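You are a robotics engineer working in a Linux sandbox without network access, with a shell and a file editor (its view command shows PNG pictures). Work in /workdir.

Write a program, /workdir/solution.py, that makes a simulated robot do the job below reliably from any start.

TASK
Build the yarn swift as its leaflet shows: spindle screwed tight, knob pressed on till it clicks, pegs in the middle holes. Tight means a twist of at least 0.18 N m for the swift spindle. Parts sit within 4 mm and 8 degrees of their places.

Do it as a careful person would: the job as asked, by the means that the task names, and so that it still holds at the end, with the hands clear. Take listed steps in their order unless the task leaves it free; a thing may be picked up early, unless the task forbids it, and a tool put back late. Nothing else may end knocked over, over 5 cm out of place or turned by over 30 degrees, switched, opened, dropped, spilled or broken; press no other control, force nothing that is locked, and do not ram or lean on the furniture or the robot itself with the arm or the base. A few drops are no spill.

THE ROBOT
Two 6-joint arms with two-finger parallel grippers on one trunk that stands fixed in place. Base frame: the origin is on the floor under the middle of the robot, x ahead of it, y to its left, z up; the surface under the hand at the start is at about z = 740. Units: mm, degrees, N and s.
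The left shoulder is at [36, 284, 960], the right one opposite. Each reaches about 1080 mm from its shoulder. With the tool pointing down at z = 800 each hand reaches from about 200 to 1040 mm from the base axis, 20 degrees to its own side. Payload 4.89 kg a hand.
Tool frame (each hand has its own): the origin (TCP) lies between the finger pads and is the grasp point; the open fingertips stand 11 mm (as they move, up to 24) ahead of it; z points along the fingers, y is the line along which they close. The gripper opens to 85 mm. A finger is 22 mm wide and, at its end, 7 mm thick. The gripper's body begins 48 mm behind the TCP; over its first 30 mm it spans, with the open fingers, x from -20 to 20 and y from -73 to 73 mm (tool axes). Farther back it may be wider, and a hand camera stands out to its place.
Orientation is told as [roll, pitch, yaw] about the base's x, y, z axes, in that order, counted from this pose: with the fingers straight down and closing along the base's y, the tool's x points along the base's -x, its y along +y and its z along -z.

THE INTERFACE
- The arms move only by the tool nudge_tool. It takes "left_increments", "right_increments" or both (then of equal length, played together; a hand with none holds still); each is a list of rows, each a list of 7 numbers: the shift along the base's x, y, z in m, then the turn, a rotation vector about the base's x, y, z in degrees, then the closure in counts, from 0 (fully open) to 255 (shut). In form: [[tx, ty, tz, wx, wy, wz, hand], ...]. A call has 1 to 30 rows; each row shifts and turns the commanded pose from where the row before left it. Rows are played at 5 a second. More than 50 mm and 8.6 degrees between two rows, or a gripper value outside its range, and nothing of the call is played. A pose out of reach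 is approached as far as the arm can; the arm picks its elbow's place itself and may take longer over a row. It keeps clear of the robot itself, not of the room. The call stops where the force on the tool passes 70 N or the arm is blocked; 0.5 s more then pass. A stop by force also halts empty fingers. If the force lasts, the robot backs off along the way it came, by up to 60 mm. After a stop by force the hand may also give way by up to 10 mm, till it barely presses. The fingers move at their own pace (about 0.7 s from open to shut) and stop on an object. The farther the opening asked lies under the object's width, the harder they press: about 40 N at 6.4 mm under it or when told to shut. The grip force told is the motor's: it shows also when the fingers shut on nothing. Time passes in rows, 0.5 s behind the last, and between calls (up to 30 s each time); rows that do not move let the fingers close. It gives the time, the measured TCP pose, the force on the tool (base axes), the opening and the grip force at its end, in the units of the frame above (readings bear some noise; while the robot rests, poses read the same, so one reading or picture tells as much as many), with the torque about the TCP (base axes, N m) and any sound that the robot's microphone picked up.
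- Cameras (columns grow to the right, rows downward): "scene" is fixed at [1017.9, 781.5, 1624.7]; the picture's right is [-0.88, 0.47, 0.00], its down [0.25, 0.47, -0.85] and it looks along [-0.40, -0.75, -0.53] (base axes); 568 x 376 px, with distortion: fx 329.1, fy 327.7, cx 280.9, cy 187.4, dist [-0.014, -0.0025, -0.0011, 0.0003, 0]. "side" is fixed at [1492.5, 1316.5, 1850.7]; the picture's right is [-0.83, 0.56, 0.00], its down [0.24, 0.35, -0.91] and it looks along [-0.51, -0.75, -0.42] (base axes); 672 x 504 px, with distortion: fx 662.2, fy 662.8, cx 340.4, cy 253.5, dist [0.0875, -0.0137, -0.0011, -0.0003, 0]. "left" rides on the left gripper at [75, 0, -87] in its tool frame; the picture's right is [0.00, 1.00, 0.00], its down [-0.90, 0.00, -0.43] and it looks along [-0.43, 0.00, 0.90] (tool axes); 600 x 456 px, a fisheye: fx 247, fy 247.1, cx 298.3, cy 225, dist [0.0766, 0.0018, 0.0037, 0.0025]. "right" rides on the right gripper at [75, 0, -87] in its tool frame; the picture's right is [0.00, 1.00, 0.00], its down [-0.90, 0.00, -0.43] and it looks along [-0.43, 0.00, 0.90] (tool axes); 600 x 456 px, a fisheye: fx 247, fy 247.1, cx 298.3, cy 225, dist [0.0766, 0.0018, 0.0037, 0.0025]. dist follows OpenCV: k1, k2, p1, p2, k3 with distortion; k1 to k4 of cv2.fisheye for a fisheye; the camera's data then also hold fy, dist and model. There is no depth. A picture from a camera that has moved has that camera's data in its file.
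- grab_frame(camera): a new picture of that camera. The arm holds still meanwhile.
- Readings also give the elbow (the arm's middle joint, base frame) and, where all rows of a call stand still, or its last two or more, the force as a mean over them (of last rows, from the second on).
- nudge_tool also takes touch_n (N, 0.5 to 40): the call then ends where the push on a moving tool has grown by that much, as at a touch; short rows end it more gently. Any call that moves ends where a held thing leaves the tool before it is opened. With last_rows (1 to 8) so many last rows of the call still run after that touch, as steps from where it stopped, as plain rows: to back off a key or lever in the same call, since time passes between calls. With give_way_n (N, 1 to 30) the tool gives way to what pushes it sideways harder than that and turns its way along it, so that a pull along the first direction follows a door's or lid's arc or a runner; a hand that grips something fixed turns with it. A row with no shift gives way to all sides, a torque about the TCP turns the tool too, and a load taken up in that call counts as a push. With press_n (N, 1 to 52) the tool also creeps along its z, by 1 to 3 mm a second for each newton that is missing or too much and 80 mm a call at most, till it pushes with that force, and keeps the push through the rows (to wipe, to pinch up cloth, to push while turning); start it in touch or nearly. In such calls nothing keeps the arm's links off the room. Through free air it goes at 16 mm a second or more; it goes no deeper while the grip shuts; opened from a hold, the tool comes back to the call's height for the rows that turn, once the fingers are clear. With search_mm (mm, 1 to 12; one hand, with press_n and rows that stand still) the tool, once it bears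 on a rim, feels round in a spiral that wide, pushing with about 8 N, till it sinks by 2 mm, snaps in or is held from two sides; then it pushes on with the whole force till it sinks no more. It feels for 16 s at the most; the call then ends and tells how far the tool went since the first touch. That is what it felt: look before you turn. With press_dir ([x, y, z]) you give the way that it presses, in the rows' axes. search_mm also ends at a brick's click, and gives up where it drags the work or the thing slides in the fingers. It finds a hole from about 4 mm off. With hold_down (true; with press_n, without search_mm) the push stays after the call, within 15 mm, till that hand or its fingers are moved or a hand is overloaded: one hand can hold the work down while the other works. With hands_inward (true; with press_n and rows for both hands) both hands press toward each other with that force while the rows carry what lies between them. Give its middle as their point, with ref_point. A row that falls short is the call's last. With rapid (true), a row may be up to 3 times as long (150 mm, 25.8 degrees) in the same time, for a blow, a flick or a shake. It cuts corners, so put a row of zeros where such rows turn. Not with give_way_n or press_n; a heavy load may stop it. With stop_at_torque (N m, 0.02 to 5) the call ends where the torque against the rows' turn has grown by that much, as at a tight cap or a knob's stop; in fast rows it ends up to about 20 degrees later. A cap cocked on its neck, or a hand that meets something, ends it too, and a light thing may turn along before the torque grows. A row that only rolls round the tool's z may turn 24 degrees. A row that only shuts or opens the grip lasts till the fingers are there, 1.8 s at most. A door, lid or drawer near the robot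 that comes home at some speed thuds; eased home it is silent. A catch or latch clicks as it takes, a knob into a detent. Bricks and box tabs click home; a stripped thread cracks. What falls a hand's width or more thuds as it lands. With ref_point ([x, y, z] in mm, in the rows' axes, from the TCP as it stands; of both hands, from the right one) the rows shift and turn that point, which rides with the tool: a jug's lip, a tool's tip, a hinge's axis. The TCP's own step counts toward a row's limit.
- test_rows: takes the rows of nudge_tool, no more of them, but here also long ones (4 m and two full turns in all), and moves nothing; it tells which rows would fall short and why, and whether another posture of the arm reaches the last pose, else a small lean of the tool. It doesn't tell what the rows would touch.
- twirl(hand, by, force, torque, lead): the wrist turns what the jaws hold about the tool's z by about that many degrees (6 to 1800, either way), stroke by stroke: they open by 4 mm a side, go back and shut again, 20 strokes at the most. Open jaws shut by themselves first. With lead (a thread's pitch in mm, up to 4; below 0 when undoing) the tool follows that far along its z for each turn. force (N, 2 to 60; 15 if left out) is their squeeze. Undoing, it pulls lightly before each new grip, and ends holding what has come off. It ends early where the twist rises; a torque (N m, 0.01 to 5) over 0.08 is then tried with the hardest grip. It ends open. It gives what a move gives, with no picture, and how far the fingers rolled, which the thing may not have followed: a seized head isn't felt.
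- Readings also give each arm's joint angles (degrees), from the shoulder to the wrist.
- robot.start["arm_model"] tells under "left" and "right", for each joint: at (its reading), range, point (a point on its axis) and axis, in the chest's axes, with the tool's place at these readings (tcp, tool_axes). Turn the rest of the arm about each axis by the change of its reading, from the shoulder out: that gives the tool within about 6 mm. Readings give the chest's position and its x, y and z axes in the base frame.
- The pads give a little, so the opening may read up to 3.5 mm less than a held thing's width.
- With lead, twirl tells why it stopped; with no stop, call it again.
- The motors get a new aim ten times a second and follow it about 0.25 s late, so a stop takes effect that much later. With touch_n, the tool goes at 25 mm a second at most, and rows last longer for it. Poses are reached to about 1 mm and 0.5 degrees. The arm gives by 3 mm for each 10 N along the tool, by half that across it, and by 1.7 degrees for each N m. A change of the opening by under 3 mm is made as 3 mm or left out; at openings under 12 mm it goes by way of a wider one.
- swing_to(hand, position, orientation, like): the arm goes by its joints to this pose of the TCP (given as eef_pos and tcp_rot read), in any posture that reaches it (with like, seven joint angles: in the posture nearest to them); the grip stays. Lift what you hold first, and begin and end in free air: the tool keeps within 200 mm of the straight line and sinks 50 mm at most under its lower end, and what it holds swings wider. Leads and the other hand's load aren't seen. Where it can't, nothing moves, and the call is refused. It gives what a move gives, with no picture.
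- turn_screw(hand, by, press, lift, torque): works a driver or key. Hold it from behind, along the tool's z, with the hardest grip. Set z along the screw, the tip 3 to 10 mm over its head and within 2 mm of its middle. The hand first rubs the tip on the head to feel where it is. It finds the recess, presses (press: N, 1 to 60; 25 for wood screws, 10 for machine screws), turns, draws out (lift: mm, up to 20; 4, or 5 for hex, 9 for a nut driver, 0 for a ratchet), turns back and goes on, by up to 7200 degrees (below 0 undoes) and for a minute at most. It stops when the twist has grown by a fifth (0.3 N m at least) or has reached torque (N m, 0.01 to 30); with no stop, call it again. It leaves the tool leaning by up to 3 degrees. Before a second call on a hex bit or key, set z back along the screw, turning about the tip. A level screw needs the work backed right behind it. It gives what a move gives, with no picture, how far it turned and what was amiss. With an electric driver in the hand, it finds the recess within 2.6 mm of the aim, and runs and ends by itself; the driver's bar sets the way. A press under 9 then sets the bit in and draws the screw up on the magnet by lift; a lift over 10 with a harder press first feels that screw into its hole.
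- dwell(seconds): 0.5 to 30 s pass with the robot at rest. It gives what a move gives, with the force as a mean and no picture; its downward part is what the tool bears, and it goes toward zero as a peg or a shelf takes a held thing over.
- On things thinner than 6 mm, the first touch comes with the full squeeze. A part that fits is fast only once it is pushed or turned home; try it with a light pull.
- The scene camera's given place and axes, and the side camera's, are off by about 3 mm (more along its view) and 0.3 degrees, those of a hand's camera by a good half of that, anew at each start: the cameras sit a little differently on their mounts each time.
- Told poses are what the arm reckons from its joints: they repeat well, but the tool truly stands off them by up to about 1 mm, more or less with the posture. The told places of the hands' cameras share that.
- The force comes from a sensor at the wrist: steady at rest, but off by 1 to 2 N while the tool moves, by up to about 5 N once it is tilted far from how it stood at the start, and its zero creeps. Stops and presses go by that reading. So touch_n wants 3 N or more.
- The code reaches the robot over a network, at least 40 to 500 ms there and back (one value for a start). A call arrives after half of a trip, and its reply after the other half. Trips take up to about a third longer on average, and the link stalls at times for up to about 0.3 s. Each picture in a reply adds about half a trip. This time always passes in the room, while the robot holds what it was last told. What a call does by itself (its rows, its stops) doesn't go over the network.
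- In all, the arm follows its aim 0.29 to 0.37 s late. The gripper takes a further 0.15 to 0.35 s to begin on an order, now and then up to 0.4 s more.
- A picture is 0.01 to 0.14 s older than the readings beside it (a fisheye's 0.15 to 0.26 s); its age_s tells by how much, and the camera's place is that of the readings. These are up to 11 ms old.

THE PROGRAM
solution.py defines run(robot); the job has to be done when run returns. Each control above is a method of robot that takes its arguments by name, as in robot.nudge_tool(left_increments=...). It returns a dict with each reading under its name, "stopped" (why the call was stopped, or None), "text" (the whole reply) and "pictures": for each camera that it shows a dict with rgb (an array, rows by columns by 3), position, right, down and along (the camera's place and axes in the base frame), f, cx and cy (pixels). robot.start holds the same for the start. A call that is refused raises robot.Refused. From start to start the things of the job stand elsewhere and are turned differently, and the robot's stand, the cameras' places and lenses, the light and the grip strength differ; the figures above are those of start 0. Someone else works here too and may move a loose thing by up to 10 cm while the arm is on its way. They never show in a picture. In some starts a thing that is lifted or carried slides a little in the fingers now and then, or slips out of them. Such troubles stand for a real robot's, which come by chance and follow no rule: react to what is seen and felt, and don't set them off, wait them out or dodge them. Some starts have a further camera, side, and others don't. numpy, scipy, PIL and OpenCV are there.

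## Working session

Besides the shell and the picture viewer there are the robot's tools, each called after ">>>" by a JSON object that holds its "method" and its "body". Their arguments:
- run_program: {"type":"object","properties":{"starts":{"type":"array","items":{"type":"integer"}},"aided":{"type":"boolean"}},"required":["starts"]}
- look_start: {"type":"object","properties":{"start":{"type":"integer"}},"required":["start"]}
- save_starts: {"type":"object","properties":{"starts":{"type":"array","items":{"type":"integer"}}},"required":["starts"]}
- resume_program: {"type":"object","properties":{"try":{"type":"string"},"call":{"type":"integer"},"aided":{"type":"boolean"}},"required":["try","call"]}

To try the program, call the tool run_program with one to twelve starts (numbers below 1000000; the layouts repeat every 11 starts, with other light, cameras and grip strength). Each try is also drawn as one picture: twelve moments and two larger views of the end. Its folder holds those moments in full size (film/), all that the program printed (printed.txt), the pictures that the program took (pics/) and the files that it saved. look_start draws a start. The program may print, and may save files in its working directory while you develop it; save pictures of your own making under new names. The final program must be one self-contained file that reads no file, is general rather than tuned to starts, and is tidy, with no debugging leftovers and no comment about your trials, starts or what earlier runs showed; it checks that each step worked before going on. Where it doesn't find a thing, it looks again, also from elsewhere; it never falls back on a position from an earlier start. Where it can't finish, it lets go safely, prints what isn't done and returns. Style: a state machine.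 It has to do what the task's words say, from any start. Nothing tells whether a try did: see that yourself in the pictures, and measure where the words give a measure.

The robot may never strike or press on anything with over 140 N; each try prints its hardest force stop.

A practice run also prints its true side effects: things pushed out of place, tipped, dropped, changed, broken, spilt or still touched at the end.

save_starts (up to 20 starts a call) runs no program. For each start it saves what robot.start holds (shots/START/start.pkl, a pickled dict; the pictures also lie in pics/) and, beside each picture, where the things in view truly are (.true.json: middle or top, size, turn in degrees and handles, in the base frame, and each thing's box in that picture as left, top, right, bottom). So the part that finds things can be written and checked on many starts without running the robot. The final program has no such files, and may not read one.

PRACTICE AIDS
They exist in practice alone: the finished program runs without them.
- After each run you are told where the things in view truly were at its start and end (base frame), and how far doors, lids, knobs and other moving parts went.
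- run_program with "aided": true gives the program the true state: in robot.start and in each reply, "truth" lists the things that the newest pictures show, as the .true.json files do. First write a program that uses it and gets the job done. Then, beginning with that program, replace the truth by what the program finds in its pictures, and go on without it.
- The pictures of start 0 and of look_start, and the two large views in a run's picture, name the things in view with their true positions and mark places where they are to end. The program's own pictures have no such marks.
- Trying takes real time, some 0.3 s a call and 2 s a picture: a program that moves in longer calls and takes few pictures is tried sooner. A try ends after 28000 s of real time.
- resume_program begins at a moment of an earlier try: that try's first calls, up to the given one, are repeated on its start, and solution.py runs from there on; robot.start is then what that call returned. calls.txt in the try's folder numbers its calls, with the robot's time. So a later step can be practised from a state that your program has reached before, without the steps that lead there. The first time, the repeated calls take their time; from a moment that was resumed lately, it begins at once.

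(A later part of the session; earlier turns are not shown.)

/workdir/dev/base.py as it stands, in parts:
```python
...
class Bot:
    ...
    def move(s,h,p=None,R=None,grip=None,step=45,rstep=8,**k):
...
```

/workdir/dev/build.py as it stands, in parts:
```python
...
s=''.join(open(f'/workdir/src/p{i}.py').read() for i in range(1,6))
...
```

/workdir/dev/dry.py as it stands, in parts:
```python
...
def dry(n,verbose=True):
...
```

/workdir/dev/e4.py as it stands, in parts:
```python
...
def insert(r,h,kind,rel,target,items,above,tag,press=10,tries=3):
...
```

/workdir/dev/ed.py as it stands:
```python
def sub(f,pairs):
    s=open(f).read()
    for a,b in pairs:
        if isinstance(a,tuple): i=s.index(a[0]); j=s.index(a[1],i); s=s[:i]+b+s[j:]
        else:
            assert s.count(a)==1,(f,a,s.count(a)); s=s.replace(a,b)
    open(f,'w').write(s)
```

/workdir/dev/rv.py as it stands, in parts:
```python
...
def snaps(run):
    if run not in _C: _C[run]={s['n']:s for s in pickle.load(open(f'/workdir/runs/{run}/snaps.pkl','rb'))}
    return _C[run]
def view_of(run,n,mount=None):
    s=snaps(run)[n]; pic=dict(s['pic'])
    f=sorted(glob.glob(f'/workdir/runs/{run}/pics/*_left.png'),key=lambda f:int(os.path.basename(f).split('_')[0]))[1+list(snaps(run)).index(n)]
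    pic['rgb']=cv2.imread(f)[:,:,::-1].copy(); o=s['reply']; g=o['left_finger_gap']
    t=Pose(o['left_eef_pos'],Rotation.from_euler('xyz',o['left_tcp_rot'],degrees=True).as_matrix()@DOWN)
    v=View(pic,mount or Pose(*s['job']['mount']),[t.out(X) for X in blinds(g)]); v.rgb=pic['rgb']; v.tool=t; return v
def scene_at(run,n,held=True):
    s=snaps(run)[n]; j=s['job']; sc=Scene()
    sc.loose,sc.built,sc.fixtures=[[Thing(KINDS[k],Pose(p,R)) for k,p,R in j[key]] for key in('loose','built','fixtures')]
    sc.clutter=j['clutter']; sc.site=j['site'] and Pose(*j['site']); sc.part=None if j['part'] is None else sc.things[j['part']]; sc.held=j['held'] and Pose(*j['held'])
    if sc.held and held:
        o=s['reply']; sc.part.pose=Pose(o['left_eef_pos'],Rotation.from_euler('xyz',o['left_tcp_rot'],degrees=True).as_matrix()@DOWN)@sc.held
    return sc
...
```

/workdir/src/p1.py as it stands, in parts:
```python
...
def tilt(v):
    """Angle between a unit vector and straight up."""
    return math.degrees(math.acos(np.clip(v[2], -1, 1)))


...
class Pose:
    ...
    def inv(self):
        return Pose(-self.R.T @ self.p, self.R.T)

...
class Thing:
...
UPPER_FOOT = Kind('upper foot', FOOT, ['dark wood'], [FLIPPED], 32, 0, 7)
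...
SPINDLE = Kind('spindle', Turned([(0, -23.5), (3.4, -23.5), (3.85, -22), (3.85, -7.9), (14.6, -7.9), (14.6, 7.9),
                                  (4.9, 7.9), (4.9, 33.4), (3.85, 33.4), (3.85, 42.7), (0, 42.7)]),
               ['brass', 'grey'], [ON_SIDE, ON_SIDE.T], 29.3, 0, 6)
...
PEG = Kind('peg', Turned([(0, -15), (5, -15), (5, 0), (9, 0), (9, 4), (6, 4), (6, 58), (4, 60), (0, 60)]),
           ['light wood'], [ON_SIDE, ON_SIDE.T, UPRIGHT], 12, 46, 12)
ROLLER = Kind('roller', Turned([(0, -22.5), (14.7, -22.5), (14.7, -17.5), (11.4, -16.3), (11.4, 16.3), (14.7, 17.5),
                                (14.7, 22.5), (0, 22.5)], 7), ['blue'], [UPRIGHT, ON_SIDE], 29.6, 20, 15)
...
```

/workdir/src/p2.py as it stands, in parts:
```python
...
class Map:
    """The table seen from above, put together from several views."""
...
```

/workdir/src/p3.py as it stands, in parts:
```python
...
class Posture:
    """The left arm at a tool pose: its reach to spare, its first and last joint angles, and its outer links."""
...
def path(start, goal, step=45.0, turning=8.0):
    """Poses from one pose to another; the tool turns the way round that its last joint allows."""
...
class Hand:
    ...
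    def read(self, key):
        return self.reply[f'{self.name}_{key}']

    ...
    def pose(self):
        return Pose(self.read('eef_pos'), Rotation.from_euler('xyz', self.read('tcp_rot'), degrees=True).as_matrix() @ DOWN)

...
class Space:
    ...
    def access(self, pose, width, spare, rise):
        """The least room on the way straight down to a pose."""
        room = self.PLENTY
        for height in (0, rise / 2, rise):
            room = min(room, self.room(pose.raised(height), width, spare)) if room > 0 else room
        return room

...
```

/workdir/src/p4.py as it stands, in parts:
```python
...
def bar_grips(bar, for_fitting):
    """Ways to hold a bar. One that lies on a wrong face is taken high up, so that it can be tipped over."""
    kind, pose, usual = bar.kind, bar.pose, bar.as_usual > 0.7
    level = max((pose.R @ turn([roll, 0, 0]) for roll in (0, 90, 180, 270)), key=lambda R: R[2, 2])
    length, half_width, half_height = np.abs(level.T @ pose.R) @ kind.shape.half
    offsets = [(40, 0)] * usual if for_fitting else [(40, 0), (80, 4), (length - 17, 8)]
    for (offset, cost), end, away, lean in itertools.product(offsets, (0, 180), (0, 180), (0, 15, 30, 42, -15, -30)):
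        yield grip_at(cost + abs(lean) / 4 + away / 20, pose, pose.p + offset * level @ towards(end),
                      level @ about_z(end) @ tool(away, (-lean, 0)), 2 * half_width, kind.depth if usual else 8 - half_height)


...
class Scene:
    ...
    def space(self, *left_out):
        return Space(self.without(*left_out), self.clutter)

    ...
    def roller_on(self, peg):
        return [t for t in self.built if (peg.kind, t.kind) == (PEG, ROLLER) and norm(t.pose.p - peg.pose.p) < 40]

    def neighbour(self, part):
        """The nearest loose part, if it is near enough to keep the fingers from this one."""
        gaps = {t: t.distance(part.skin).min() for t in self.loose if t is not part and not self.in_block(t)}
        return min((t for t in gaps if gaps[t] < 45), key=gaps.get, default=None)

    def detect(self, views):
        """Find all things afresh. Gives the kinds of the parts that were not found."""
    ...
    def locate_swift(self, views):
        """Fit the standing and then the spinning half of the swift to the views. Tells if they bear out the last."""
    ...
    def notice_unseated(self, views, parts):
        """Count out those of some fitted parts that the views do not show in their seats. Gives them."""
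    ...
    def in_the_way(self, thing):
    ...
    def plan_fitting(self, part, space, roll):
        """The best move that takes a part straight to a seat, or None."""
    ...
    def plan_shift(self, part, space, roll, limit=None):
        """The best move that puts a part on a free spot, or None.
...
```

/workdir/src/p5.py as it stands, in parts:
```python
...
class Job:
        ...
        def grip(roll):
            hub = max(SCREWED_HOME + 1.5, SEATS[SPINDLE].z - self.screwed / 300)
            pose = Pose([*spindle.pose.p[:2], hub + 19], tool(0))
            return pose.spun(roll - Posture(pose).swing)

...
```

```bash
cd /workdir && cat dev/dry.py dev/dbg.py dev/rv.py dev/build.py dev/ed.py dev/sm.py dev/f.sh; ls runs | tail -40
```

```text
import sys,pickle,time,os,copy
sys.path.insert(0,'/workdir/dev')
exec(open('/workdir/dev/full.py').read())
np.set_printoptions(precision=1,suppress=True,linewidth=200)
KINDS={k.name:k for k in set(STEPS)|{BLOCK,LEAFLET}}
def load(f,mount=Pose()):
    pic,o=pickle.load(open(f,'rb'))
    t=Pose(o['left_eef_pos'],Rotation.from_euler('xyz',o['left_tcp_rot'],degrees=True).as_matrix()@DOWN); g=o['left_finger_gap']
    v=View(pic,mount,[t.out(X) for X in blinds(g)]); v.rgb=pic['rgb']; return v
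def scene_of(n):
    f=f'/tmp/scene{n}.pkl'
    if not os.path.exists(f):
        sc=Scene(); t0=time.process_time(); miss=sc.detect([load(f'/workdir/runs/017_start{n}/v{k}.pkl') for k in range(6)]); print('detect',n,[k.name for k in miss],time.process_time()-t0)
        pickle.dump(([(t.kind.name,t.pose.p,t.pose.R) for t in sc.loose],[(t.kind.name,t.pose.p,t.pose.R) for t in sc.fixtures],sc.clutter,sc.inland),open(f,'wb'))
    return pickle.load(open(f,'rb'))
class Fake:
    class Refused(Exception): pass
    def __init__(s):
        s.start={'left_eef_pos':[613,185,1084],'left_tcp_rot':[0,0,0],'left_finger_gap':85.3,'right_eef_pos':[684,-338,985],'right_tcp_rot':[0,0,0],'right_finger_gap':85.3,'text':'','stopped':None,'left_moment':[0,0,0]}
        s.last=dict(s.start); s.t=0; s.job=None; s.state=''; s.turned=0; s.worst=99; s.pics=0
    def nudge_tool(s,left_increments=None,right_increments=None,**o):
        name='left' if left_increments else 'right'; rows=left_increments or right_increments
        r=dict(s.last); p=vec(*r[name+'_eef_pos']); R=Rotation.from_euler('xyz',r[name+'_tcp_rot'],degrees=True).as_matrix()@DOWN
        r['stopped']=None; r['text']=''; job=s.job
        for row in rows:
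            d,w=vec(*row[:3])*1000,vec(*row[3:6])
            if norm(d)>50 or (norm(w)>8.6 and not (norm(w)<=24 and norm(np.cross(unit(w),R[:,2]))<.02 and norm(d)<1)): print('   !!!! REFUSED',s.state,d,w); raise s.Refused('row')
            q0=Posture(Pose(p,R)).roll
            p=p+d; R=turn(w)@R; s.t+=max(.2,norm(d)/25 if 'touch_n' in o else 0)
            if name=='left':
                q=Posture(Pose(p,R))
                if q.spare<0 or abs(q.roll-q0)>30: print('   !!!! reach',s.state,p,q.spare,q.roll,q0)
                if s.state=='screw' and 'press_n' in o: s.turned-=w[2]
                if job.scene.things and s.state not in('screw','press_knob','drag','square'):
                    sp=job.scene.space(job.part) if s.state in ('pick','carry','align','lower','release') else job.scene.space()
                    g=r['left_finger_gap']; c=min(sp.clearance(pads(g,fingertip(g)),Pose(p,R)),sp.clearance(gripper_body(g,fingertip(g)),Pose(p,R)))
                    if c<0 and not (s.state in('lower','release') and job.part.kind in(SPINDLE,WASHER)): print('   !!!! hit',s.state,p,round(c,1))
        s.t+=.9
        r[name+'_eef_pos']=list(p); r[name+'_tcp_rot']=list(Rotation.from_matrix(R@DOWN).as_euler('xyz',degrees=True))
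        gap=85.3*(1-rows[-1][6]/255)
        if rows[-1][6]==255 and s.state in('pick','carry','align','lower','release','screw','square') and (s.last[name+'_finger_gap']>5): gap={'screw':SPINDLE,'square':ROLLER}.get(s.state,job.part.kind).width
        r[name+'_finger_gap']=gap
        if s.state=='drag' and 'touch_n' in o: r['stopped']='touch'
        if s.state=='drag' and 'press_n' in o:
            sh=sum(vec(*row[:3]) for row in rows)*1000*.8; b=job.part
            if norm(sh)>1:
                ends=sorted([b.pose.out([k*126,0,0]) for k in(-1,1)],key=lambda e:norm(e-SHOULDER)); far=b.pose.p+(ends[1]-b.pose.p)*.35
                new=ends[0]+sh; u=unit(far-new); b.pose=Pose(new+126*u,about_z(heading(u))@b.kind.rests[0])
        if s.state=='press_knob' and o.get('press_n',0)>30: r['text']='heard: snap'
        r['left_moment']=[0,0,max(0,(s.turned-1870)*.028) if s.state=='screw' else 0]
        if o.get('stop_at_torque',1)<.5 and s.turned>1870: s.turned=1875; r['stopped']='torque'; r['left_moment']=[0,0,.14]
        s.last=r; return r
class Good:
    def __init__(s,*a): s.good=True; s.edges=1; s.shown=1; s.bare=0; s.votes=1; s.colour=1
class V:
    def __init__(s,p): s.camera=s.told=p
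def dry(n,verbose=True):
    data=scene_of(n); G=globals(); saved={k:G[k] for k in('fit','Evidence')}
    G['fit']=lambda *a,**k:None; G['Evidence']=Good
    robot=Fake(); job=robot.job=Job(robot)
    def detect(views):
        sc=job.scene
        if sc.inland is None:
            sc.loose,sc.fixtures=[[Thing(KINDS[k],Pose(p,R)) for k,p,R in d] for d in data[:2]]; sc.clutter,sc.inland=data[2:]
        return []
    job.scene.detect=detect
    def look(): robot.t+=1.5; robot.pics+=1; return V(job.hand.pose)
    job.hand.look=look
    state=job.park; t0=time.process_time(); moves=0
    while state:
        robot.state=state.__name__; c0=time.process_time()
        try: state=state()
        except Setback as e:
            print('   SETBACK',robot.state,e); job.efforts+=5; state=job.recover if job.efforts<PATIENCE+3 else None
        dt=time.process_time()-c0; robot.t+=dt
        if robot.state=='choose' and not job.scene.built and verbose and job.scene.site: print(' site',job.scene.site.p[:2],round(job.scene.site.yaw),f'{dt:.1f}s')
        if robot.state=='plan':
            moves+=1; m=job.move
            if not m: print('  drag',job.part.kind.name,job.part.pose.p[:2],job.pull and job.pull[1])
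            elif verbose or not m.step:
                there=m.target@m.source.inv()@m.grip
                print(f"  {'fit  ' if m.step else 'shift'} {job.part.kind.name:10s}",m.source.p[:2],'->',m.target.p[:2],'spare',m.spare,'lean',round(tilt(-m.grip.R[:,2])),'roll',round(Posture(m.grip).roll),round(Posture(there).roll),'reach',round(Posture(m.grip).spare),round(Posture(there).spare),'room',round(job.scene.space(job.part).access(m.grip,job.part.kind.width,m.spare,35),1),f'{dt:.1f}s')
    job.report(); print('start',n,'moves',moves,'time',round(robot.t),'pics',robot.pics,'cpu',round(time.process_time()-t0))
    G.update(saved); return job
if __name__=='__main__':
    for n in map(int,sys.argv[1:]): dry(n,len(sys.argv)<4)
# ---- development wrapper
import pickle, time, traceback
np.set_printoptions(precision=1, suppress=True, linewidth=200)
_L = open('log.txt', 'w')
_snaps = []
_DROPS, _SEED = {}, 0
#CONFIG
def log(*a):
    print(*a, file=_L, flush=True)
class _Proxy:
    def __init__(s, r):
        s.rng, s.dropped, s.entered, s.decided = np.random.default_rng(_SEED + int(abs(r.start['left_eef_pos'][0]) * 10)), [], 0, -1
        s.r, s.start, s.Refused, s.n, s.truth, s.last, s.job, s.state = r, r.start, r.Refused, 0, [], r.start, None, ''
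    def nudge_tool(s, **k):
        s.n += 1
        rows = k.get('left_increments', [])
        if s.state == 'carry' and len(rows) >= 7 and s.job.move.step and s.job.held is not None and rows[0][6] == 255 and s.decided != s.entered:
            s.decided = s.entered
            name = s.job.part.kind.name
            if s.rng.random() < _DROPS.get(name, 0) and s.dropped.count(name) < (2 if name in ('peg', 'roller') else 1):
                s.dropped.append(name)
                cut = int(s.rng.integers(3, len(rows) - 2)); c = 255 * (1 - (s.last['left_finger_gap'] + 12) / OPEN)
                s.r.nudge_tool(left_increments=rows[:cut] + [r[:6] + [c] for r in rows[cut:cut + 3]]); s.n += 1
                o = s.last = dict(s.r.nudge_tool(left_increments=[[0] * 6 + [255]] * 2)); o['stopped'] = 'TEST DROP'
                log(f"      TESTDROP #{s.n} {name} row {cut}/{len(rows)} at {(Pose(o['left_eef_pos'], s.job.hand.aim.R) @ s.job.held).p}")
                return o
        o = s.last = s.r.nudge_tool(**k)
        opts = {a: b for a, b in k.items() if 'increments' not in a and a != 'press_dir'}
        extra = [l for l in o['text'].split('\n') if not l.startswith(('left_', 'right_', 'chest', 't:', 'left joints', 'right joints'))]
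        tr = {x['name']: x['yaw'] for x in o.get('truth') or []}
        if s.state == 'screw' and 'swift spindle' in tr and 'upper swift foot' in tr: extra.append(f"rel {wrap(tr['swift spindle'] - tr['upper swift foot'])} foot {tr['upper swift foot']}")
        if opts or o['stopped'] or any('heard' in l for l in extra):
            log(f"      #{s.n} {o['t']} {opts} p {vec(*o['left_eef_pos'])} F {o['left_force']} M {o['left_moment']} gap {o['left_finger_gap']} | {' / '.join(e[:110] for e in extra)}")
        return o
    def grab_frame(s, **k):
        s.n += 1
        o = s.r.grab_frame(**k)
        s.truth = o.get('truth') or s.truth
        pic = o['pictures']['left']
        _snaps.append(dict(n=s.n, state=s.state, t=s.last['t'], pic={a: b for a, b in pic.items() if a != 'rgb'}, reply={a: b for a, b in s.last.items() if a.startswith('left')}, truth=s.truth, job=_state(s.job)))
        cv2.imwrite(f'v{s.n:04d}.png', np.asarray(pic['rgb'])[:, :, ::-1]) if _KEEP else None
        return o
_KEEP = False
def _state(j):
    d = lambda ts: [(t.kind.name, t.pose.p, t.pose.R) for t in ts]
    P = lambda p: p and (p.p, p.R)
    sc = j.scene
    return dict(loose=d(sc.loose), built=d(sc.built), fixtures=d(sc.fixtures), site=P(sc.site), mount=P(j.hand.mount), held=P(j.held), clutter=sc.clutter.astype(np.float32),
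                part=sc.things.index(j.part) if j.part in sc.things else None, twists=list(j.twists), screwed=j.screwed, presses=j.presses)
_KEY = {'lower foot': 'lower', 'upper foot': 'upper', 'lower arm': 'arm', 'upper arm': 'arm', 'peg block': 'block', 'peg': 'swift peg'}
def _err(t, truth):
    c = [x for x in truth if _KEY.get(t.kind.name, t.kind.name) in x['name']]
    if not c or t.kind is LEAFLET: return ''
    mid = t.pose.out((t.shape.skin.max(0) + t.shape.skin.min(0)) / 2)
    x = min(c, key=lambda x: norm(vec(*x['centre']) - mid) + (0 if t.kind.round else abs(wrap(t.pose.yaw - x['yaw'], 180))))
    return f"err {mid - x['centre']}" + (f" yaw {wrap(t.pose.yaw - x['yaw'], 180):.1f}" if not t.kind.round else '') + f" ttilt {x.get('tilt')}"
_refit = Scene.refit
def _refit2(self, views, thing, *a):
    before = thing.pose
    e = _refit(self, views, thing, *a)
    if thing is _J.part or not e.good and len(views) > 1 or a:
        log(f"      refit {thing.kind.name} {thing.pose.p} d {thing.pose.p - before.p} w {turn_of(thing.pose.R @ before.R.T)} shown {e.shown:.1f} col {e.colour:.2f} bare {e.bare:.2f} edges {e.edges:.2f} votes {e.votes} {'' if e.good else 'BAD'} {_err(thing, _J.robot.truth)}")
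    return e
Scene.refit = _refit2
_locate = Scene.locate_swift
def _locate2(self, views):
    before = [t.pose for t in self.built]
    ok = _locate(self, views)
    for i in {0, min(4, len(before) - 1) if len(before) > 4 else 0}:
        t = self.built[i]; e = Evidence(views, t, self.things)
        log(f"      swift {t.kind.name} {t.pose.p} yaw {t.pose.yaw:.1f} d {t.pose.p - before[i].p} w {turn_of(t.pose.R @ before[i].R.T)} edges {e.edges:.2f} {'' if ok else 'BAD'} {_err(t, _J.robot.truth)}")
    return ok
Scene.locate_swift = _locate2
_detect = Scene.detect
def _detect2(self, views):
    missing = _detect(self, views)
    log('      detect: missing', [k.name for k in missing], 'clutter', len(self.clutter), [(t.kind.name, t.pose.p.round().tolist(), round(tilt(t.pose.R[:, 2]))) for t in self.fixtures + self.loose])
    return missing
Scene.detect = _detect2
def _wrap(name):
    f = getattr(Job, name)
    def g(self):
        r = self.robot; r.state = name; r.entered += 1
        log(f"#{r.n} t={r.last['t']} {name} {self.part.kind.name if self.part else ''}")
        try:
            nxt = f(self)
        except Setback as e:
            log(f'   SETBACK #{r.n} in {name}: {e}'); raise
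        finally:
            pickle.dump(_snaps, open('snaps.pkl', 'wb'))
        if name == 'plan' and self.move:
            m = self.move
            log(f"      {'FIT' if m.step else 'SHIFT'} {m.grip.source.p} -> {m.target.p} width {m.grip.width:.0f} spare {m.grip.spare} lean {tilt(-m.grip.pose.R[:, 2]):.0f} roll {Posture(m.grip.pose).roll:.0f}")
        if name == 'calibrate':
            log('      mount', np.round(self.hand.mount.p, 2).tolist(), np.round(turn_of(self.hand.mount.R), 2).tolist())
        if name == 'lower' and self.held:
            log('      high', (self.hand.pose @ self.held).p - self.move.target.p)
        if name == 'pick' and self.held:
            log('      gap', self.hand.gap, 'held', self.held.p)
        return nxt
    g.__name__ = name
    setattr(Job, name, g)
for _n in 'park survey look_closer calibrate choose examine plan drag pick carry align lower release count_in screw press_knob inspect square recover leave'.split():
    _wrap(_n)
def run(robot):
    global _J
    p = _Proxy(robot); _J = p.job = Job(p)
    try:
        _J.run()
    except Exception:
        log(traceback.format_exc()); raise
    log('END', p.last['t'], p.n)
import sys,pickle,time,os,glob
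sys.path.insert(0,'/workdir/dev'); import mont
exec(open('/workdir/dev/full.py').read())
np.set_printoptions(precision=1,suppress=True,linewidth=200)
KINDS={k.name:k for k in set(STEPS)|{BLOCK,LEAFLET}}
_C={}
def snaps(run):
    if run not in _C: _C[run]={s['n']:s for s in pickle.load(open(f'/workdir/runs/{run}/snaps.pkl','rb'))}
    return _C[run]
def view_of(run,n,mount=None):
    s=snaps(run)[n]; pic=dict(s['pic'])
    f=sorted(glob.glob(f'/workdir/runs/{run}/pics/*_left.png'),key=lambda f:int(os.path.basename(f).split('_')[0]))[1+list(snaps(run)).index(n)]
    pic['rgb']=cv2.imread(f)[:,:,::-1].copy(); o=s['reply']; g=o['left_finger_gap']
    t=Pose(o['left_eef_pos'],Rotation.from_euler('xyz',o['left_tcp_rot'],degrees=True).as_matrix()@DOWN)
    v=View(pic,mount or Pose(*s['job']['mount']),[t.out(X) for X in blinds(g)]); v.rgb=pic['rgb']; v.tool=t; return v
def scene_at(run,n,held=True):
    s=snaps(run)[n]; j=s['job']; sc=Scene()
    sc.loose,sc.built,sc.fixtures=[[Thing(KINDS[k],Pose(p,R)) for k,p,R in j[key]] for key in('loose','built','fixtures')]
    sc.clutter=j['clutter']; sc.site=j['site'] and Pose(*j['site']); sc.part=None if j['part'] is None else sc.things[j['part']]; sc.held=j['held'] and Pose(*j['held'])
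    if sc.held and held:
        o=s['reply']; sc.part.pose=Pose(o['left_eef_pos'],Rotation.from_euler('xyz',o['left_tcp_rot'],degrees=True).as_matrix()@DOWN)@sc.held
    return sc
def draw(view, things, scale=2, others=(), gain=1.3):
    im = cv2.resize(np.clip(np.asarray(view.rgb)[:, :, ::-1] * gain, 0, 255).astype(np.uint8), None, fx=scale, fy=scale, interpolation=cv2.INTER_CUBIC)
    for t in things:
        X,g,off,st=view.edges(t,[o for o in list(things)+list(others) if o is not t],2)
        if len(X):
          for u,ok in zip(view.project(X),(np.abs(off)<1.1)&(st>.15)): cv2.circle(im, tuple(int(round(a)) for a in ((u + .5) * scale - .5) * 16), 14, (0, 255, 255) if ok else (255,0,255), -1, cv2.LINE_AA, 4)
    return im
def crop(view,things,scale=3,half=(110,70),others=(),gain=1.3):
    u=view.project(things[0].pose.p); im=draw(view,things,scale,others,gain)
    return cv2.getRectSubPix(im,(2*half[0]*scale,2*half[1]*scale),tuple(float(a) for a in u*scale))
PAL=dict(table=(60,160,60),blue=(255,0,0),red=(0,0,255),grey=(230,230,230),brass=(0,255,255),black=(40,40,40)); PAL['light wood']=(120,190,240); PAL['dark wood']=(30,60,130)
def labels(v):
    im=sum(v.shares[k][...,None]*np.array(c) for k,c in PAL.items())+(1-sum(v.shares.values()))[...,None]*np.array((255,0,255))
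    im[~v.usable]*=.4
    return im.astype(np.uint8)
def ev(e): return {k:round(float(v),2) for k,v in vars(e).items()}
import sys,os
s=''.join(open(f'/workdir/src/p{i}.py').read() for i in range(1,6))
open('/workdir/dev/full.py','w').write(s)
for extra in sys.argv[1:]: s+='\n\n'+open(f'/workdir/dev/{extra}.py').read().replace('#CONFIG',os.environ.get('CONFIG',''))
open('/workdir/solution.py','w').write(s)
def sub(f,pairs):
    s=open(f).read()
    for a,b in pairs:
        if isinstance(a,tuple): i=s.index(a[0]); j=s.index(a[1],i); s=s[:i]+b+s[j:]
        else:
            assert s.count(a)==1,(f,a,s.count(a)); s=s.replace(a,b)
    open(f,'w').write(s)
import sys,re,glob
for d in sorted(glob.glob(f'/workdir/runs/{sys.argv[1]}_*')):
    L=open(d+'/log.txt').read().split('\n'); print('==',d.split('/')[-1],L[-2][:60]); st=''; cnt=0; seen=set()
    for i,l in enumerate(L):
        if l.startswith('#'):
            if ' align ' in l and ' align ' in st: print('  realign',l)
            st=l; cnt=0
            if re.search(r' (drag|square|look_closer) ',l) and l.split()[2] not in seen: print('  ',l); seen.add(l.split()[2]) if 'closer' in l else 0
        elif 'SETBACK' in l:
            key=l.split(' in ',1)[1]
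            if key not in seen or 'to be seen' not in l: print('  ',st,'|',l.strip()[:150])
            seen.add(key)
        elif 'SHIFT' in l or 'TESTDROP' in l: print('  ',st,l.strip())
        elif 'search_mm' in l: print('   search',st,re.findall(r'first touch: (\[.*?\])',l),l.split('|')[-1].split('/')[-1][-60:])
        elif 'Traceback' in l: print('\n'.join(L[i:]))
        elif l.strip().startswith('refit'):
            cnt+=1
            if cnt==6 and ' align ' in st: print('   multistart',st)
f () 
{ 
    awk -v a=$2 -v b=$3 '{ if (match($0,/#[0-9]+/)) {n=substr($0,RSTART+1,RLENGTH-1)+0}; if (n>=a && n<=b) print }' runs/$1/log.txt | cut -c1-${4:-230}
}
003_start0
004_start0
005_start0
006_start4
007_start4
008_start4
009_start4
010_start4
011_start4
013_start4
014_start4
015_start4
016_start4
017_start0
017_start1
017_start10
017_start12
017_start2
017_start3
017_start31
017_start4
017_start5
017_start6
017_start7
017_start8
018_start0
018_start6
019_start0
019_start4
020_start0
020_start1
020_start2
020_start3
020_start5
020_start7
021_start10
021_start4
021_start6
021_start8
022_start4
```

```bash
cd /workdir && python3 - <<'E'
import sys; sys.path.insert(0,'dev')
from ed import sub
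sub('dev/dry.py',[
("gap={'screw':SPINDLE,'square':ROLLER}.get(s.state,job.part.kind).width","gap={'screw':SPINDLE,'square':ROLLER}[s.state].width if s.state in('screw','square') else job.move.grip.width"),
("there=m.target@m.source.inv()@m.grip\n","g=m.grip; there=m.target@g.source.inv()@g.pose\n"),
("m.source.p[:2],'->',m.target.p[:2],'spare',m.spare,'lean',round(tilt(-m.grip.R[:,2])),'roll',round(Posture(m.grip).roll),round(Posture(there).roll),'reach',round(Posture(m.grip).spare)","g.source.p[:2],'->',m.target.p[:2],'spare',g.spare,'lean',round(tilt(-g.pose.R[:,2])),'roll',round(Posture(g.pose).roll),round(Posture(there).roll),'reach',round(Posture(g.pose).spare)"),
("access(m.grip,job.part.kind.width,m.spare,35)","access(g.pose,g.width,g.spare,35)"),
("if not m: print('  drag',job.part.kind.name,job.part.pose.p[:2],job.pull and job.pull[1])","if not m: print('  drag' if job.pull else '  neighbour',job.part and job.part.kind.name,job.part and job.part.pose.p[:2],job.pull and job.pull[1])"),
("""        return []
    job.scene.detect=detect""","""        if job.part is not None and job.part not in sc.things: sc.loose.append(job.part)
        return []
    job.scene.detect=detect"""),
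])
E
rm -f /tmp/scene*.pkl; python3 dev/build.py
(OMP_NUM_THREADS=1 timeout 560 python3 dev/dry.py 0 1 2 3 4 5 > /tmp/d1.txt 2>&1 &); OMP_NUM_THREADS=1 timeout 560 python3 dev/dry.py 6 7 8 10 12 31 > /tmp/d2.txt 2>&1; sleep 20; cat /tmp/d1.txt /tmp/d2.txt
```

```text
detect 0 [] 13.870968279
Traceback (most recent call last):
  File "/workdir/dev/dry.py", line 87, in <module>
    for n in map(int,sys.argv[1:]): dry(n,len(sys.argv)<4)
                                    ~~~^^^^^^^^^^^^^^^^^^^
  File "/workdir/dev/dry.py", line 73, in dry
    try: state=state()
               ~~~~~^^
  File "<string>", line 1484, in plan
  File "<string>", line 1197, in plan_fitting
  File "<string>", line 1179, in usable_grips
  File "<string>", line 891, in bar_grips
TypeError: can't multiply sequence by non-int of type 'numpy.bool'
detect 6 [] 13.62572232
  shift roller     [ 574.8 -160.6] -> [ 536. -240.] spare 16 lean 0 roll -7 0 reach 149 111 room 14.0 1.0s
Traceback (most recent call last):
  File "/workdir/dev/dry.py", line 87, in <module>
    for n in map(int,sys.argv[1:]): dry(n,len(sys.argv)<4)
                                    ~~~^^^^^^^^^^^^^^^^^^^
  File "/workdir/dev/dry.py", line 73, in dry
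    try: state=state()
               ~~~~~^^
  File "<string>", line 1484, in plan
  File "<string>", line 1197, in plan_fitting
  File "<string>", line 1179, in usable_grips
  File "<string>", line 891, in bar_grips
TypeError: can't multiply sequence by non-int of type 'numpy.bool'
```

```bash
cd /workdir && python3 - <<'E'
import sys; sys.path.insert(0,'dev')
from ed import sub
sub('src/p4.py',[
("""    level = max((pose.R @ turn""","""    if for_fitting and not usual:
        return
    level = max((pose.R @ turn"""),
("offsets = [(40, 0)] * usual if for_fitting","offsets = [(40, 0)] if for_fitting"),
])
E
python3 dev/build.py
(OMP_NUM_THREADS=1 timeout 560 python3 dev/dry.py 0 1 2 3 4 5 > /tmp/d1.txt 2>&1 &); OMP_NUM_THREADS=1 timeout 560 python3 dev/dry.py 6 7 8 10 12 31 > /tmp/d2.txt 2>&1; sleep 15; cat /tmp/d1.txt /tmp/d2.txt
```

```text
  drag upper arm [1051.3  -76.6] [-70.2  26.3   0. ]
  shift upper arm  [1030.3  -50.2] -> [860. -48.] spare 16 lean 42 roll 116 117 reach 18 186 room 14.0 0.3s
The yarn swift is built.
start 0 moves 17 time 832 pics 103 cpu 16
detect 1 [] 14.314911271
  shift spindle    [ 452.8 -141.2] -> [ 428. -144.] spare 16 lean 0 roll -60 -57 reach 243 245 room 14.0 0.4s
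  drag upper arm [1030.3   47.5] [-72.8  18.2   0. ]
  shift upper arm  [1013.9   60.7] -> [872.  48.] spare 16 lean 42 roll 94 81 reach 10 100 room 14.0 0.4s
The yarn swift is built.
start 1 moves 18 time 858 pics 108 cpu 17
detect 2 [] 13.769561115000002
  shift roller     [651.8 -63.7] -> [ 620. -108.] spare 16 lean 0 roll -1 3 reach 160 155 room 14.0 1.2s
  shift upper arm  [964.  -19.1] -> [908.   0.] spare 16 lean 42 roll 90 89 reach 11 70 room 14.0 0.3s
The yarn swift is built.
start 2 moves 17 time 812 pics 100 cpu 19
detect 3 [] 15.023535504999998
  shift upper arm  [991.5  27. ] -> [908.  48.] spare 16 lean 42 roll 92 77 reach 11 43 room 14.0 0.4s
The yarn swift is built.
start 3 moves 16 time 796 pics 95 cpu 15
detect 4 [] 14.745342063999999
  shift spindle    [410.2 -92. ] -> [404. -60.] spare 16 lean 25 roll -61 4 reach 388 443 room 12.9 1.7s
  shift upper arm  [978.4  -2.8] -> [848.  72.] spare 16 lean 42 roll 100 93 reach 15 158 room 14.0 0.3s
The yarn swift is built.
start 4 moves 16 time 790 pics 95 cpu 18
detect 5 [] 14.270150285
  shift spindle    [ 469.5 -166. ] -> [ 452. -180.] spare 16 lean 0 roll -74 -72 reach 212 208 room 14.0 0.2s
The yarn swift is built.
start 5 moves 16 time 769 pics 95 cpu 15
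  shift roller     [ 574.8 -160.6] -> [ 536. -240.] spare 16 lean 0 roll -7 0 reach 149 111 room 14.0 1.2s
  drag upper arm [1054.4  -53.5] [-70.8  24.7   0. ]
  shift upper arm  [1034.6  -29.4] -> [812. -48.] spare 16 lean 42 roll 112 101 reach 12 183 room 14.0 0.3s
The yarn swift is built.
start 6 moves 18 time 853 pics 108 cpu 19
detect 7 [] 14.159973006999998
  shift roller     [681.7 -50.6] -> [ 548. -132.] spare 16 lean 0 roll -3 8 reach 145 188 room 14.0 1.2s
  shift roller     [608.1 -90.3] -> [ 548. -204.] spare 16 lean 0 roll 3 12 reach 176 132 room 13.8 1.3s
  shift spindle    [ 658.  -230.7] -> [ 680. -180.] spare 16 lean 0 roll -2 -95 reach 42 63 room 14.0 1.2s
  drag upper arm [ 962.3 -131.9] [-68.   31.6   0. ]
The yarn swift is built.
start 7 moves 19 time 943 pics 113 cpu 23
detect 8 [] 14.274812116
  shift spindle    [ 368.6 -142.5] -> [ 356. -144.] spare 16 lean 0 roll -60 -28 reach 287 282 room 13.7 0.5s
  drag upper arm [977.9  41.9] [-72.3  19.8   0. ]
The yarn swift is built.
start 8 moves 17 time 832 pics 103 cpu 16
detect 10 [] 14.786042853999987
  drag upper arm [1005.4   72.2] [-73.   17.2   0. ]
The yarn swift is built.
start 10 moves 16 time 808 pics 98 cpu 15
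detect 12 [] 14.481113263999987
  shift spindle    [ 446.1 -135.4] -> [ 428. -156.] spare 16 lean 0 roll -58 -55 reach 251 237 room 14.0 0.4s
  drag upper arm [1022.9   53.4] [-72.8  17.9   0. ]
  shift upper arm  [1006.6   66.3] -> [860.  48.] spare 16 lean 42 roll 97 85 reach 8 109 room 14.0 0.4s
The yarn swift is built.
start 12 moves 18 time 852 pics 108 cpu 17
detect 31 [] 13.903261181999994
  shift spindle    [ 561.3 -163.5] -> [ 560. -168.] spare 16 lean 0 roll -67 -126 reach 157 159 room 14.0 0.3s
  drag upper arm [972.   14.2] [-71.8  21.7   0. ]
The yarn swift is built.
start 31 moves 17 time 824 pics 103 cpu 16
```

```bash
cd /workdir && cat > /tmp/o1.py <<'E'
exec(open('/workdir/dev/rv.py').read())
def replay(run, ns, drop_part=True):
    S=snaps(run); ns=[n for n in S if ns[0]<=n<=ns[1]]
    sc=scene_at(run,ns[0],False); vs=[view_of(run,n) for n in ns]
    sc.inland=np.zeros(Map.SIZE)
    if drop_part and sc.part in sc.loose: sc.loose.remove(sc.part)
    nb=len(sc.built); t0=time.process_time(); miss=sc.detect(vs)
    print(run,ns,[S[n]['state'] for n in ns][0],'built',nb,'->',len(sc.built),'missing',[k.name for k in miss],f'{time.process_time()-t0:.0f}s','clutter',len(sc.clutter))
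    for t in sc.loose: print('   ',t.kind.name,t.pose.p,'tilt',round(tilt(t.pose.R[:,2])),'usual',round(t.as_usual,2), 'way' if sc.site and sc.in_the_way(t) else '')
    return sc,vs
if __name__=='__main__':
    sc,vs=replay('021_start8',(157,172))
    part=next(t for t in sc.loose if t.kind is UPPER_FOOT); sp=sc.space(part); t0=time.process_time()
    print(sc.plan_fitting(part,sp,0))
    m=sc.plan_shift(part,sp,0,10) or sc.plan_shift(part,sp,0,40) or sc.plan_shift(part,sp,0)
    print(m and (m.grip.pose.p,m.grip.width,m.target.p,Thing(part.kind,m.target).as_usual,(m.target@m.grip.source.inv()@m.grip.pose).R),time.process_time()-t0)
    sc,vs=replay('021_start10',(178,193))
    part=next(t for t in sc.loose if t.kind is SPINDLE); sp=sc.space(part); t0=time.process_time()
    print(sc.plan_fitting(part,sp,0))
    m=sc.plan_shift(part,sp,0,10) or sc.plan_shift(part,sp,0,40) or sc.plan_shift(part,sp,0)
    print(m and (m.grip.pose.p,m.grip.width,m.target.p),time.process_time()-t0, sc.neighbour(part).kind.name)
E
OMP_NUM_THREADS=1 python3 /tmp/o1.py
```

```text
021_start8 [157, 160, 163, 166, 169, 172] survey built 1 -> 1 missing [] 13s clutter 988
    lower arm [919.4  48.  749.6] tilt 0 usual 1.0 
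    upper arm [978.8  43.  749.3] tilt 180 usual 1.0 
    upper foot [849.1  20.5 752.2] tilt 3 usual -1.0 
    peg [458.6 -13.7 767.1] tilt 0 usual 0.0 
    peg [462.3  31.3 767.1] tilt 0 usual 0.0 
    peg [ 451.1 -103.1  767.1] tilt 0 usual 0.0 
    peg [454.9 -58.4 767.1] tilt 0 usual 0.0 
    roller [562.7  28.9 763.3] tilt 0 usual 1.0 
    roller [626.7   9.  763.2] tilt 0 usual 1.0 
    roller [495.6 137.1 763.3] tilt 0 usual 1.0 
    washer [ 565.7 -111.8  744.6] tilt 0 usual 1.0 
    roller [362.2  17.2 762.9] tilt 0 usual 1.0 
    spindle [ 369.2 -140.9  756.1] tilt 91 usual 1.0 
    knob [542.3 195.4 750.4] tilt 0 usual 1.0 
None
(array([868.1, 121.1, 780. ]), np.float64(32.000000000000014), array([752. , -36. , 779.7]), np.float64(-0.4226182617406996), array([[-0.9, -0.1,  0.3],
       [-0.3,  0.4, -0.9],
       [-0. , -0.9, -0.4]])) 2.8009016759999987
021_start10 [178, 181, 184, 187, 190, 193] survey built 2 -> 2 missing [] 11s clutter 580
    lower arm [948.7  66.3 749.3] tilt 0 usual 1.0 
    upper arm [1005.3   73.8  749.4] tilt 180 usual 1.0 
    peg [484.3  81.7 767.3] tilt 0 usual 0.0 
    peg [488.4  36.8 767.1] tilt 0 usual 0.0 
    peg [480.2 126.6 767.2] tilt 0 usual 0.0 
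    peg [476.1 171.4 767.2] tilt 0 usual 0.0 
    roller [ 555.6 -103.5  763. ] tilt 0 usual 1.0 
    roller [580.7  49.6 763. ] tilt 0 usual 1.0 
    spindle [519.7 -97.  755.9] tilt 87 usual -1.0 
    washer [770.5  65.3 744.7] tilt 0 usual 1.0 
    roller [365.3 -79.4 762.7] tilt 0 usual 1.0 
    roller [366.9 112.6 762.8] tilt 0 usual 1.0 
    knob [638.2 188.3 750.3] tilt 0 usual 1.0 
None
(array([ 514. , -104.7,  766. ]), np.float64(66.2), array([488. , -96. , 754.4])) 0.20800229900000033 roller
```

```bash
cd /workdir && cat > /tmp/o2.py <<'E'
exec(open('/tmp/o1.py').read().split("if __name__")[0])
for run in ['019_start4','020_start0','020_start1','020_start2','020_start3','020_start5','020_start7','021_start4']:
    S=snaps(run); ns=[n for n in S if S[n]['state']=='inspect']
    for k in range(0,len(ns)-2,3):
        sc=scene_at(run,ns[k],False); vs=[view_of(run,n) for n in ns[k:k+3]]
        ok=sc.locate_swift(vs); gone=sc.notice_unseated(vs,[t for t in sc.built if t.kind in (PEG,ROLLER)])
        print(run,ns[k:k+3],ok,[(t.kind.name,t.pose.p) for t in gone],round(sc.skew,1))
    ns=[n for n in S if S[n]['state']=='survey']
    for k in range(6,len(ns)-5,6):
        sc=scene_at(run,ns[k],False)
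        if any(t.kind is PEG for t in sc.built):
            vs=[view_of(run,n) for n in ns[k:k+6]]; ok=sc.locate_swift(vs)
            bare=[t for t in sc.built if t.kind in (PEG, ROLLER) and not sc.roller_on(t)]
            gone=sc.notice_unseated(vs,bare)
            print('   survey',ns[k],ok,len(bare),[(t.kind.name,t.pose.p) for t in gone])
            if k>18: break
E
OMP_NUM_THREADS=1 python3 /tmp/o2.py
```

```text
019_start4 [591, 594, 597] True [] 0.1
020_start0 [586, 589, 592] True [] -1.1
020_start1 [620, 623, 626] True [] 1.1
   survey 526 True 4 [('peg', array([ 404.2, -318.6,  799. ]))]
   survey 528 True 3 []
020_start3 [537, 540, 543] True [] -2.1
020_start5 [521, 524, 527] True [] -0.2
020_start7 [650, 653, 656] True [] -3.6
020_start7 [672, 675, 678] True [] -0.7
021_start4 [695, 698, 701] True [('peg', array([640.3, -71.3, 800.5])), ('roller', array([641.3, -69.5, 825.8]))] 0.4
   survey 536 True 4 []
```

```bash
cd /workdir && . dev/f.sh; f 020_start1 505 545 200; echo; grep -n "SETBACK\|TESTDROP" runs/021_start4/log.txt | cut -c1-200; cat > /tmp/o3.py <<'E'
exec(open('/tmp/o1.py').read().split("if __name__")[0])
for run in ['020_start1','021_start4','020_start2']:
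    S=snaps(run); print(run,[(n,S[n]['state'][:4]) for n in S if S[n]['state'] in('survey','look_closer')][:60])
E
OMP_NUM_THREADS=1 python3 /tmp/o3.py
```

```text
#508 t=799.2 plan roller
      FIT [696.5 -81.  762.6] -> [ 457.8 -144.5  826.5] spare 16 lean 0 roll 14
#508 t=799.2 pick roller
      refit roller [697.2 -80.8 762.6] d [0.7 0.2 0. ] w [-0.  0.  0.] shown 1.0 col 0.99 bare 0.00 edges 0.64 votes 57  err [ 1.2 -0.8  0.6] ttilt 0
      refit roller [697.2 -80.8 762.6] d [-0.  0. -0.] w [-0.  0.  0.] shown 1.0 col 0.99 bare 0.00 edges 0.65 votes 57  err [ 1.2 -0.8  0.6] ttilt 0
      #517 811.5 {'touch_n': 6} p [697.8 -80.7 791.6] F [-1.6, 0.6, 0.8] M [-0.08, -0.22, -0.02] gap 45.1 | 
      refit roller [697.3 -80.7 762.7] d [0.1 0.2 0.1] w [0. 0. 0.] shown 1.0 col 0.98 bare 0.00 edges 0.75 votes 67  err [ 1.3 -1.7 -0.3] ttilt 0
      gap 27.6 held [ 0.3 -0.  28.9]
#521 t=815.0 carry roller
      #522 816.7 {} p [697.3 -80.3 897.4] F [-0.9, 1.0, 0.1] M [-0.12, -0.11, -0.04] gap 0.0 | stopped in row 4 (left hand): the held thing left the tool; the commanded pose is now the measured one
   SETBACK #522 in carry: the hand did not get there: stopped in row 4 (left hand): the held thing left the tool; the commanded pose is now the measured one
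#522 t=816.7 recover roller
#522 t=816.7 survey roller
      swift lower foot [ 431.6 -232.9  750.3] yaw 117.9 d [ 0.8 -1.3  0.2] w [ 0.   0.  -0.1] edges 0.73  err [ 0.6 -2.9  0.3] yaw -0.1 ttilt 0
      swift lower arm [ 431.6 -231.9  792.9] yaw 72.5 d [ 1.2 -1.4  0.4] w [ 0.2 -0.5  0.2] edges 0.73  err [ 1.6 -1.9  0.9] yaw 0.5 ttilt 0
      refit roller [ 458.1 -146.1  826.5] d [0. 0. 0.] w [0. 0. 0.] shown 1.7 col 0.00 bare 0.03 edges 0.17 votes -105 BAD err [-57.9 110.9   0.5] ttilt 0
      refit roller [ 458.1 -146.1  826.5] d [0. 0. 0.] w [0. 0. 0.] shown 1.4 col 0.00 bare 0.00 edges 0.18 votes -104 BAD err [-57.9 110.9   0.5] ttilt 0
      refit roller [ 403.4 -319.4  826.5] d [0. 0. 0.] w [0. 0. 0.] shown 1.5 col 0.00 bare 0.04 edges 0.20 votes -89 BAD err [-112.6  -62.4    0.5] ttilt 0
      refit roller [ 403.4 -319.4  826.5] d [0. 0. 0.] w [0. 0. 0.] shown 1.2 col 0.00 bare 0.03 edges 0.20 votes -99 BAD err [-112.6  -62.4    0.5] ttilt 0
      refit roller [ 344.8 -205.9  826.5] d [0. 0. 0.] w [0. 0. 0.] shown 1.6 col 0.00 bare 0.12 edges 0.14 votes -131 BAD err [-171.2   51.1    0.5] ttilt 0
      refit roller [ 344.8 -205.9  826.5] d [0. 0. 0.] w [0. 0. 0.] shown 1.4 col 0.00 bare 0.07 edges 0.14 votes -128 BAD err [-171.2   51.1    0.5] ttilt 0
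      detect: missing [] clutter 572 [('leaflet', [824.0, -171.0, 740.0], 28), ('peg block', [524.0, 5.0, 754.0], 0), ('roller', [752.0, -57.0, 763.0], 0), ('roller', [452.0, 100.0, 763.0], 0), ('roll
#541 t=839.3 calibrate roller
      mount [1.89, -1.91, -1.76] [-0.14, 0.2, -0.08]
#541 t=839.3 choose roller
#541 t=839.3 examine roller
      refit roller [697.2 -80.5 762.6] d [-0.8  1.3 -0.3] w [-0.  0.  0.] shown 1.0 col 1.00 bare 0.00 edges 0.82 votes 87  err [ 0.2 -0.5  0.6] ttilt 0
      refit roller [697.2 -80.5 762.6] d [-0.  0.  0.] w [-0.  0.  0.] shown 1.0 col 1.00 bare 0.00 edges 0.82 votes 87  err [ 0.2 -0.5  0.6] ttilt 0
#544 t=850.8 plan roller
      FIT [697.2 -80.5 762.6] -> [ 344.8 -205.9  826.5] spare 16 lean 0 roll 14
#544 t=850.8 pick roller
      refit roller [698.  -80.8 762.6] d [ 0.8 -0.4 -0. ] w [-0.  0.  0.] shown 1.0 col 0.99 bare 0.00 edges 0.63 votes 61  err [ 1.  -0.8  0.6] ttilt 0
      refit roller [698.  -80.9 762.6] d [ 0. -0. -0.] w [-0.  0.  0.] shown 1.0 col 0.99 bare 0.00 edges 0.62 votes 55  err [ 1.  -0.9  0.6] ttilt 0

21:      TESTDROP #49 upper foot row 13/21 at [663.6  58.9 795.5]
22:   SETBACK #49 in carry: the hand did not get there: TEST DROP
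208:      TESTDROP #313 upper arm row 16/19 at [704.2  38.4 823.2]
209:   SETBACK #313 in carry: the hand did not get there: TEST DROP
231:      TESTDROP #350 knob row 3/24 at [680.7 237.8 839.9]
232:   SETBACK #350 in carry: the hand did not get there: TEST DROP
394:      TESTDROP #532 roller row 7/26 at [529.6 143.5 911.5]
395:   SETBACK #532 in carry: the hand did not get there: TEST DROP
424:      TESTDROP #568 roller row 11/30 at [540.1  91.8 918.8]
425:   SETBACK #568 in carry: the hand did not get there: TEST DROP
020_start1 [(6, 'surv'), (9, 'surv'), (12, 'surv'), (15, 'surv'), (18, 'surv'), (21, 'surv'), (259, 'surv'), (262, 'surv'), (265, 'surv'), (268, 'surv'), (271, 'surv'), (274, 'surv'), (290, 'surv'), (293, 'surv'), (296, 'surv'), (299, 'surv'), (302, 'surv'), (305, 'surv'), (526, 'surv'), (529, 'surv'), (532, 'surv'), (535, 'surv'), (538, 'surv'), (541, 'surv')]
021_start4 [(6, 'surv'), (9, 'surv'), (12, 'surv'), (15, 'surv'), (18, 'surv'), (21, 'surv'), (53, 'surv'), (56, 'surv'), (59, 'surv'), (62, 'surv'), (65, 'surv'), (68, 'surv'), (317, 'surv'), (320, 'surv'), (323, 'surv'), (326, 'surv'), (329, 'surv'), (332, 'surv'), (354, 'surv'), (357, 'surv'), (360, 'surv'), (363, 'surv'), (366, 'surv'), (369, 'surv'), (536, 'surv'), (539, 'surv'), (542, 'surv'), (545, 'surv'), (548, 'surv'), (551, 'surv'), (572, 'surv'), (575, 'surv'), (578, 'surv'), (581, 'surv'), (584, 'surv'), (587, 'surv')]
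020_start2 [(6, 'surv'), (9, 'surv'), (12, 'surv'), (15, 'surv'), (18, 'surv'), (21, 'surv'), (235, 'surv'), (238, 'surv'), (241, 'surv'), (244, 'surv'), (247, 'surv'), (250, 'surv'), (297, 'surv'), (300, 'surv'), (303, 'surv'), (306, 'surv'), (309, 'surv'), (312, 'surv'), (421, 'surv'), (424, 'surv'), (427, 'surv'), (430, 'surv'), (433, 'surv'), (436, 'surv'), (439, 'look'), (442, 'look'), (528, 'surv'), (531, 'surv'), (534, 'surv'), (537, 'surv'), (540, 'surv'), (543, 'surv'), (546, 'look'), (549, 'look'), (552, 'surv'), (555, 'surv'), (558, 'surv'), (561, 'surv'), (564, 'surv'), (567, 'surv'), (570, 'look'), (573, 'look'), (576, 'surv'), (579, 'surv'), (582, 'surv'), (585, 'surv'), (588, 'surv'), (591, 'surv'), (594, 'look'), (597, 'look'), (600, 'surv'), (603, 'surv'), (606, 'surv'), (609, 'surv'), (612, 'surv'), (615, 'surv'), (618, 'look'), (621, 'look'), (624, 'surv'), (627, 'surv')]
```

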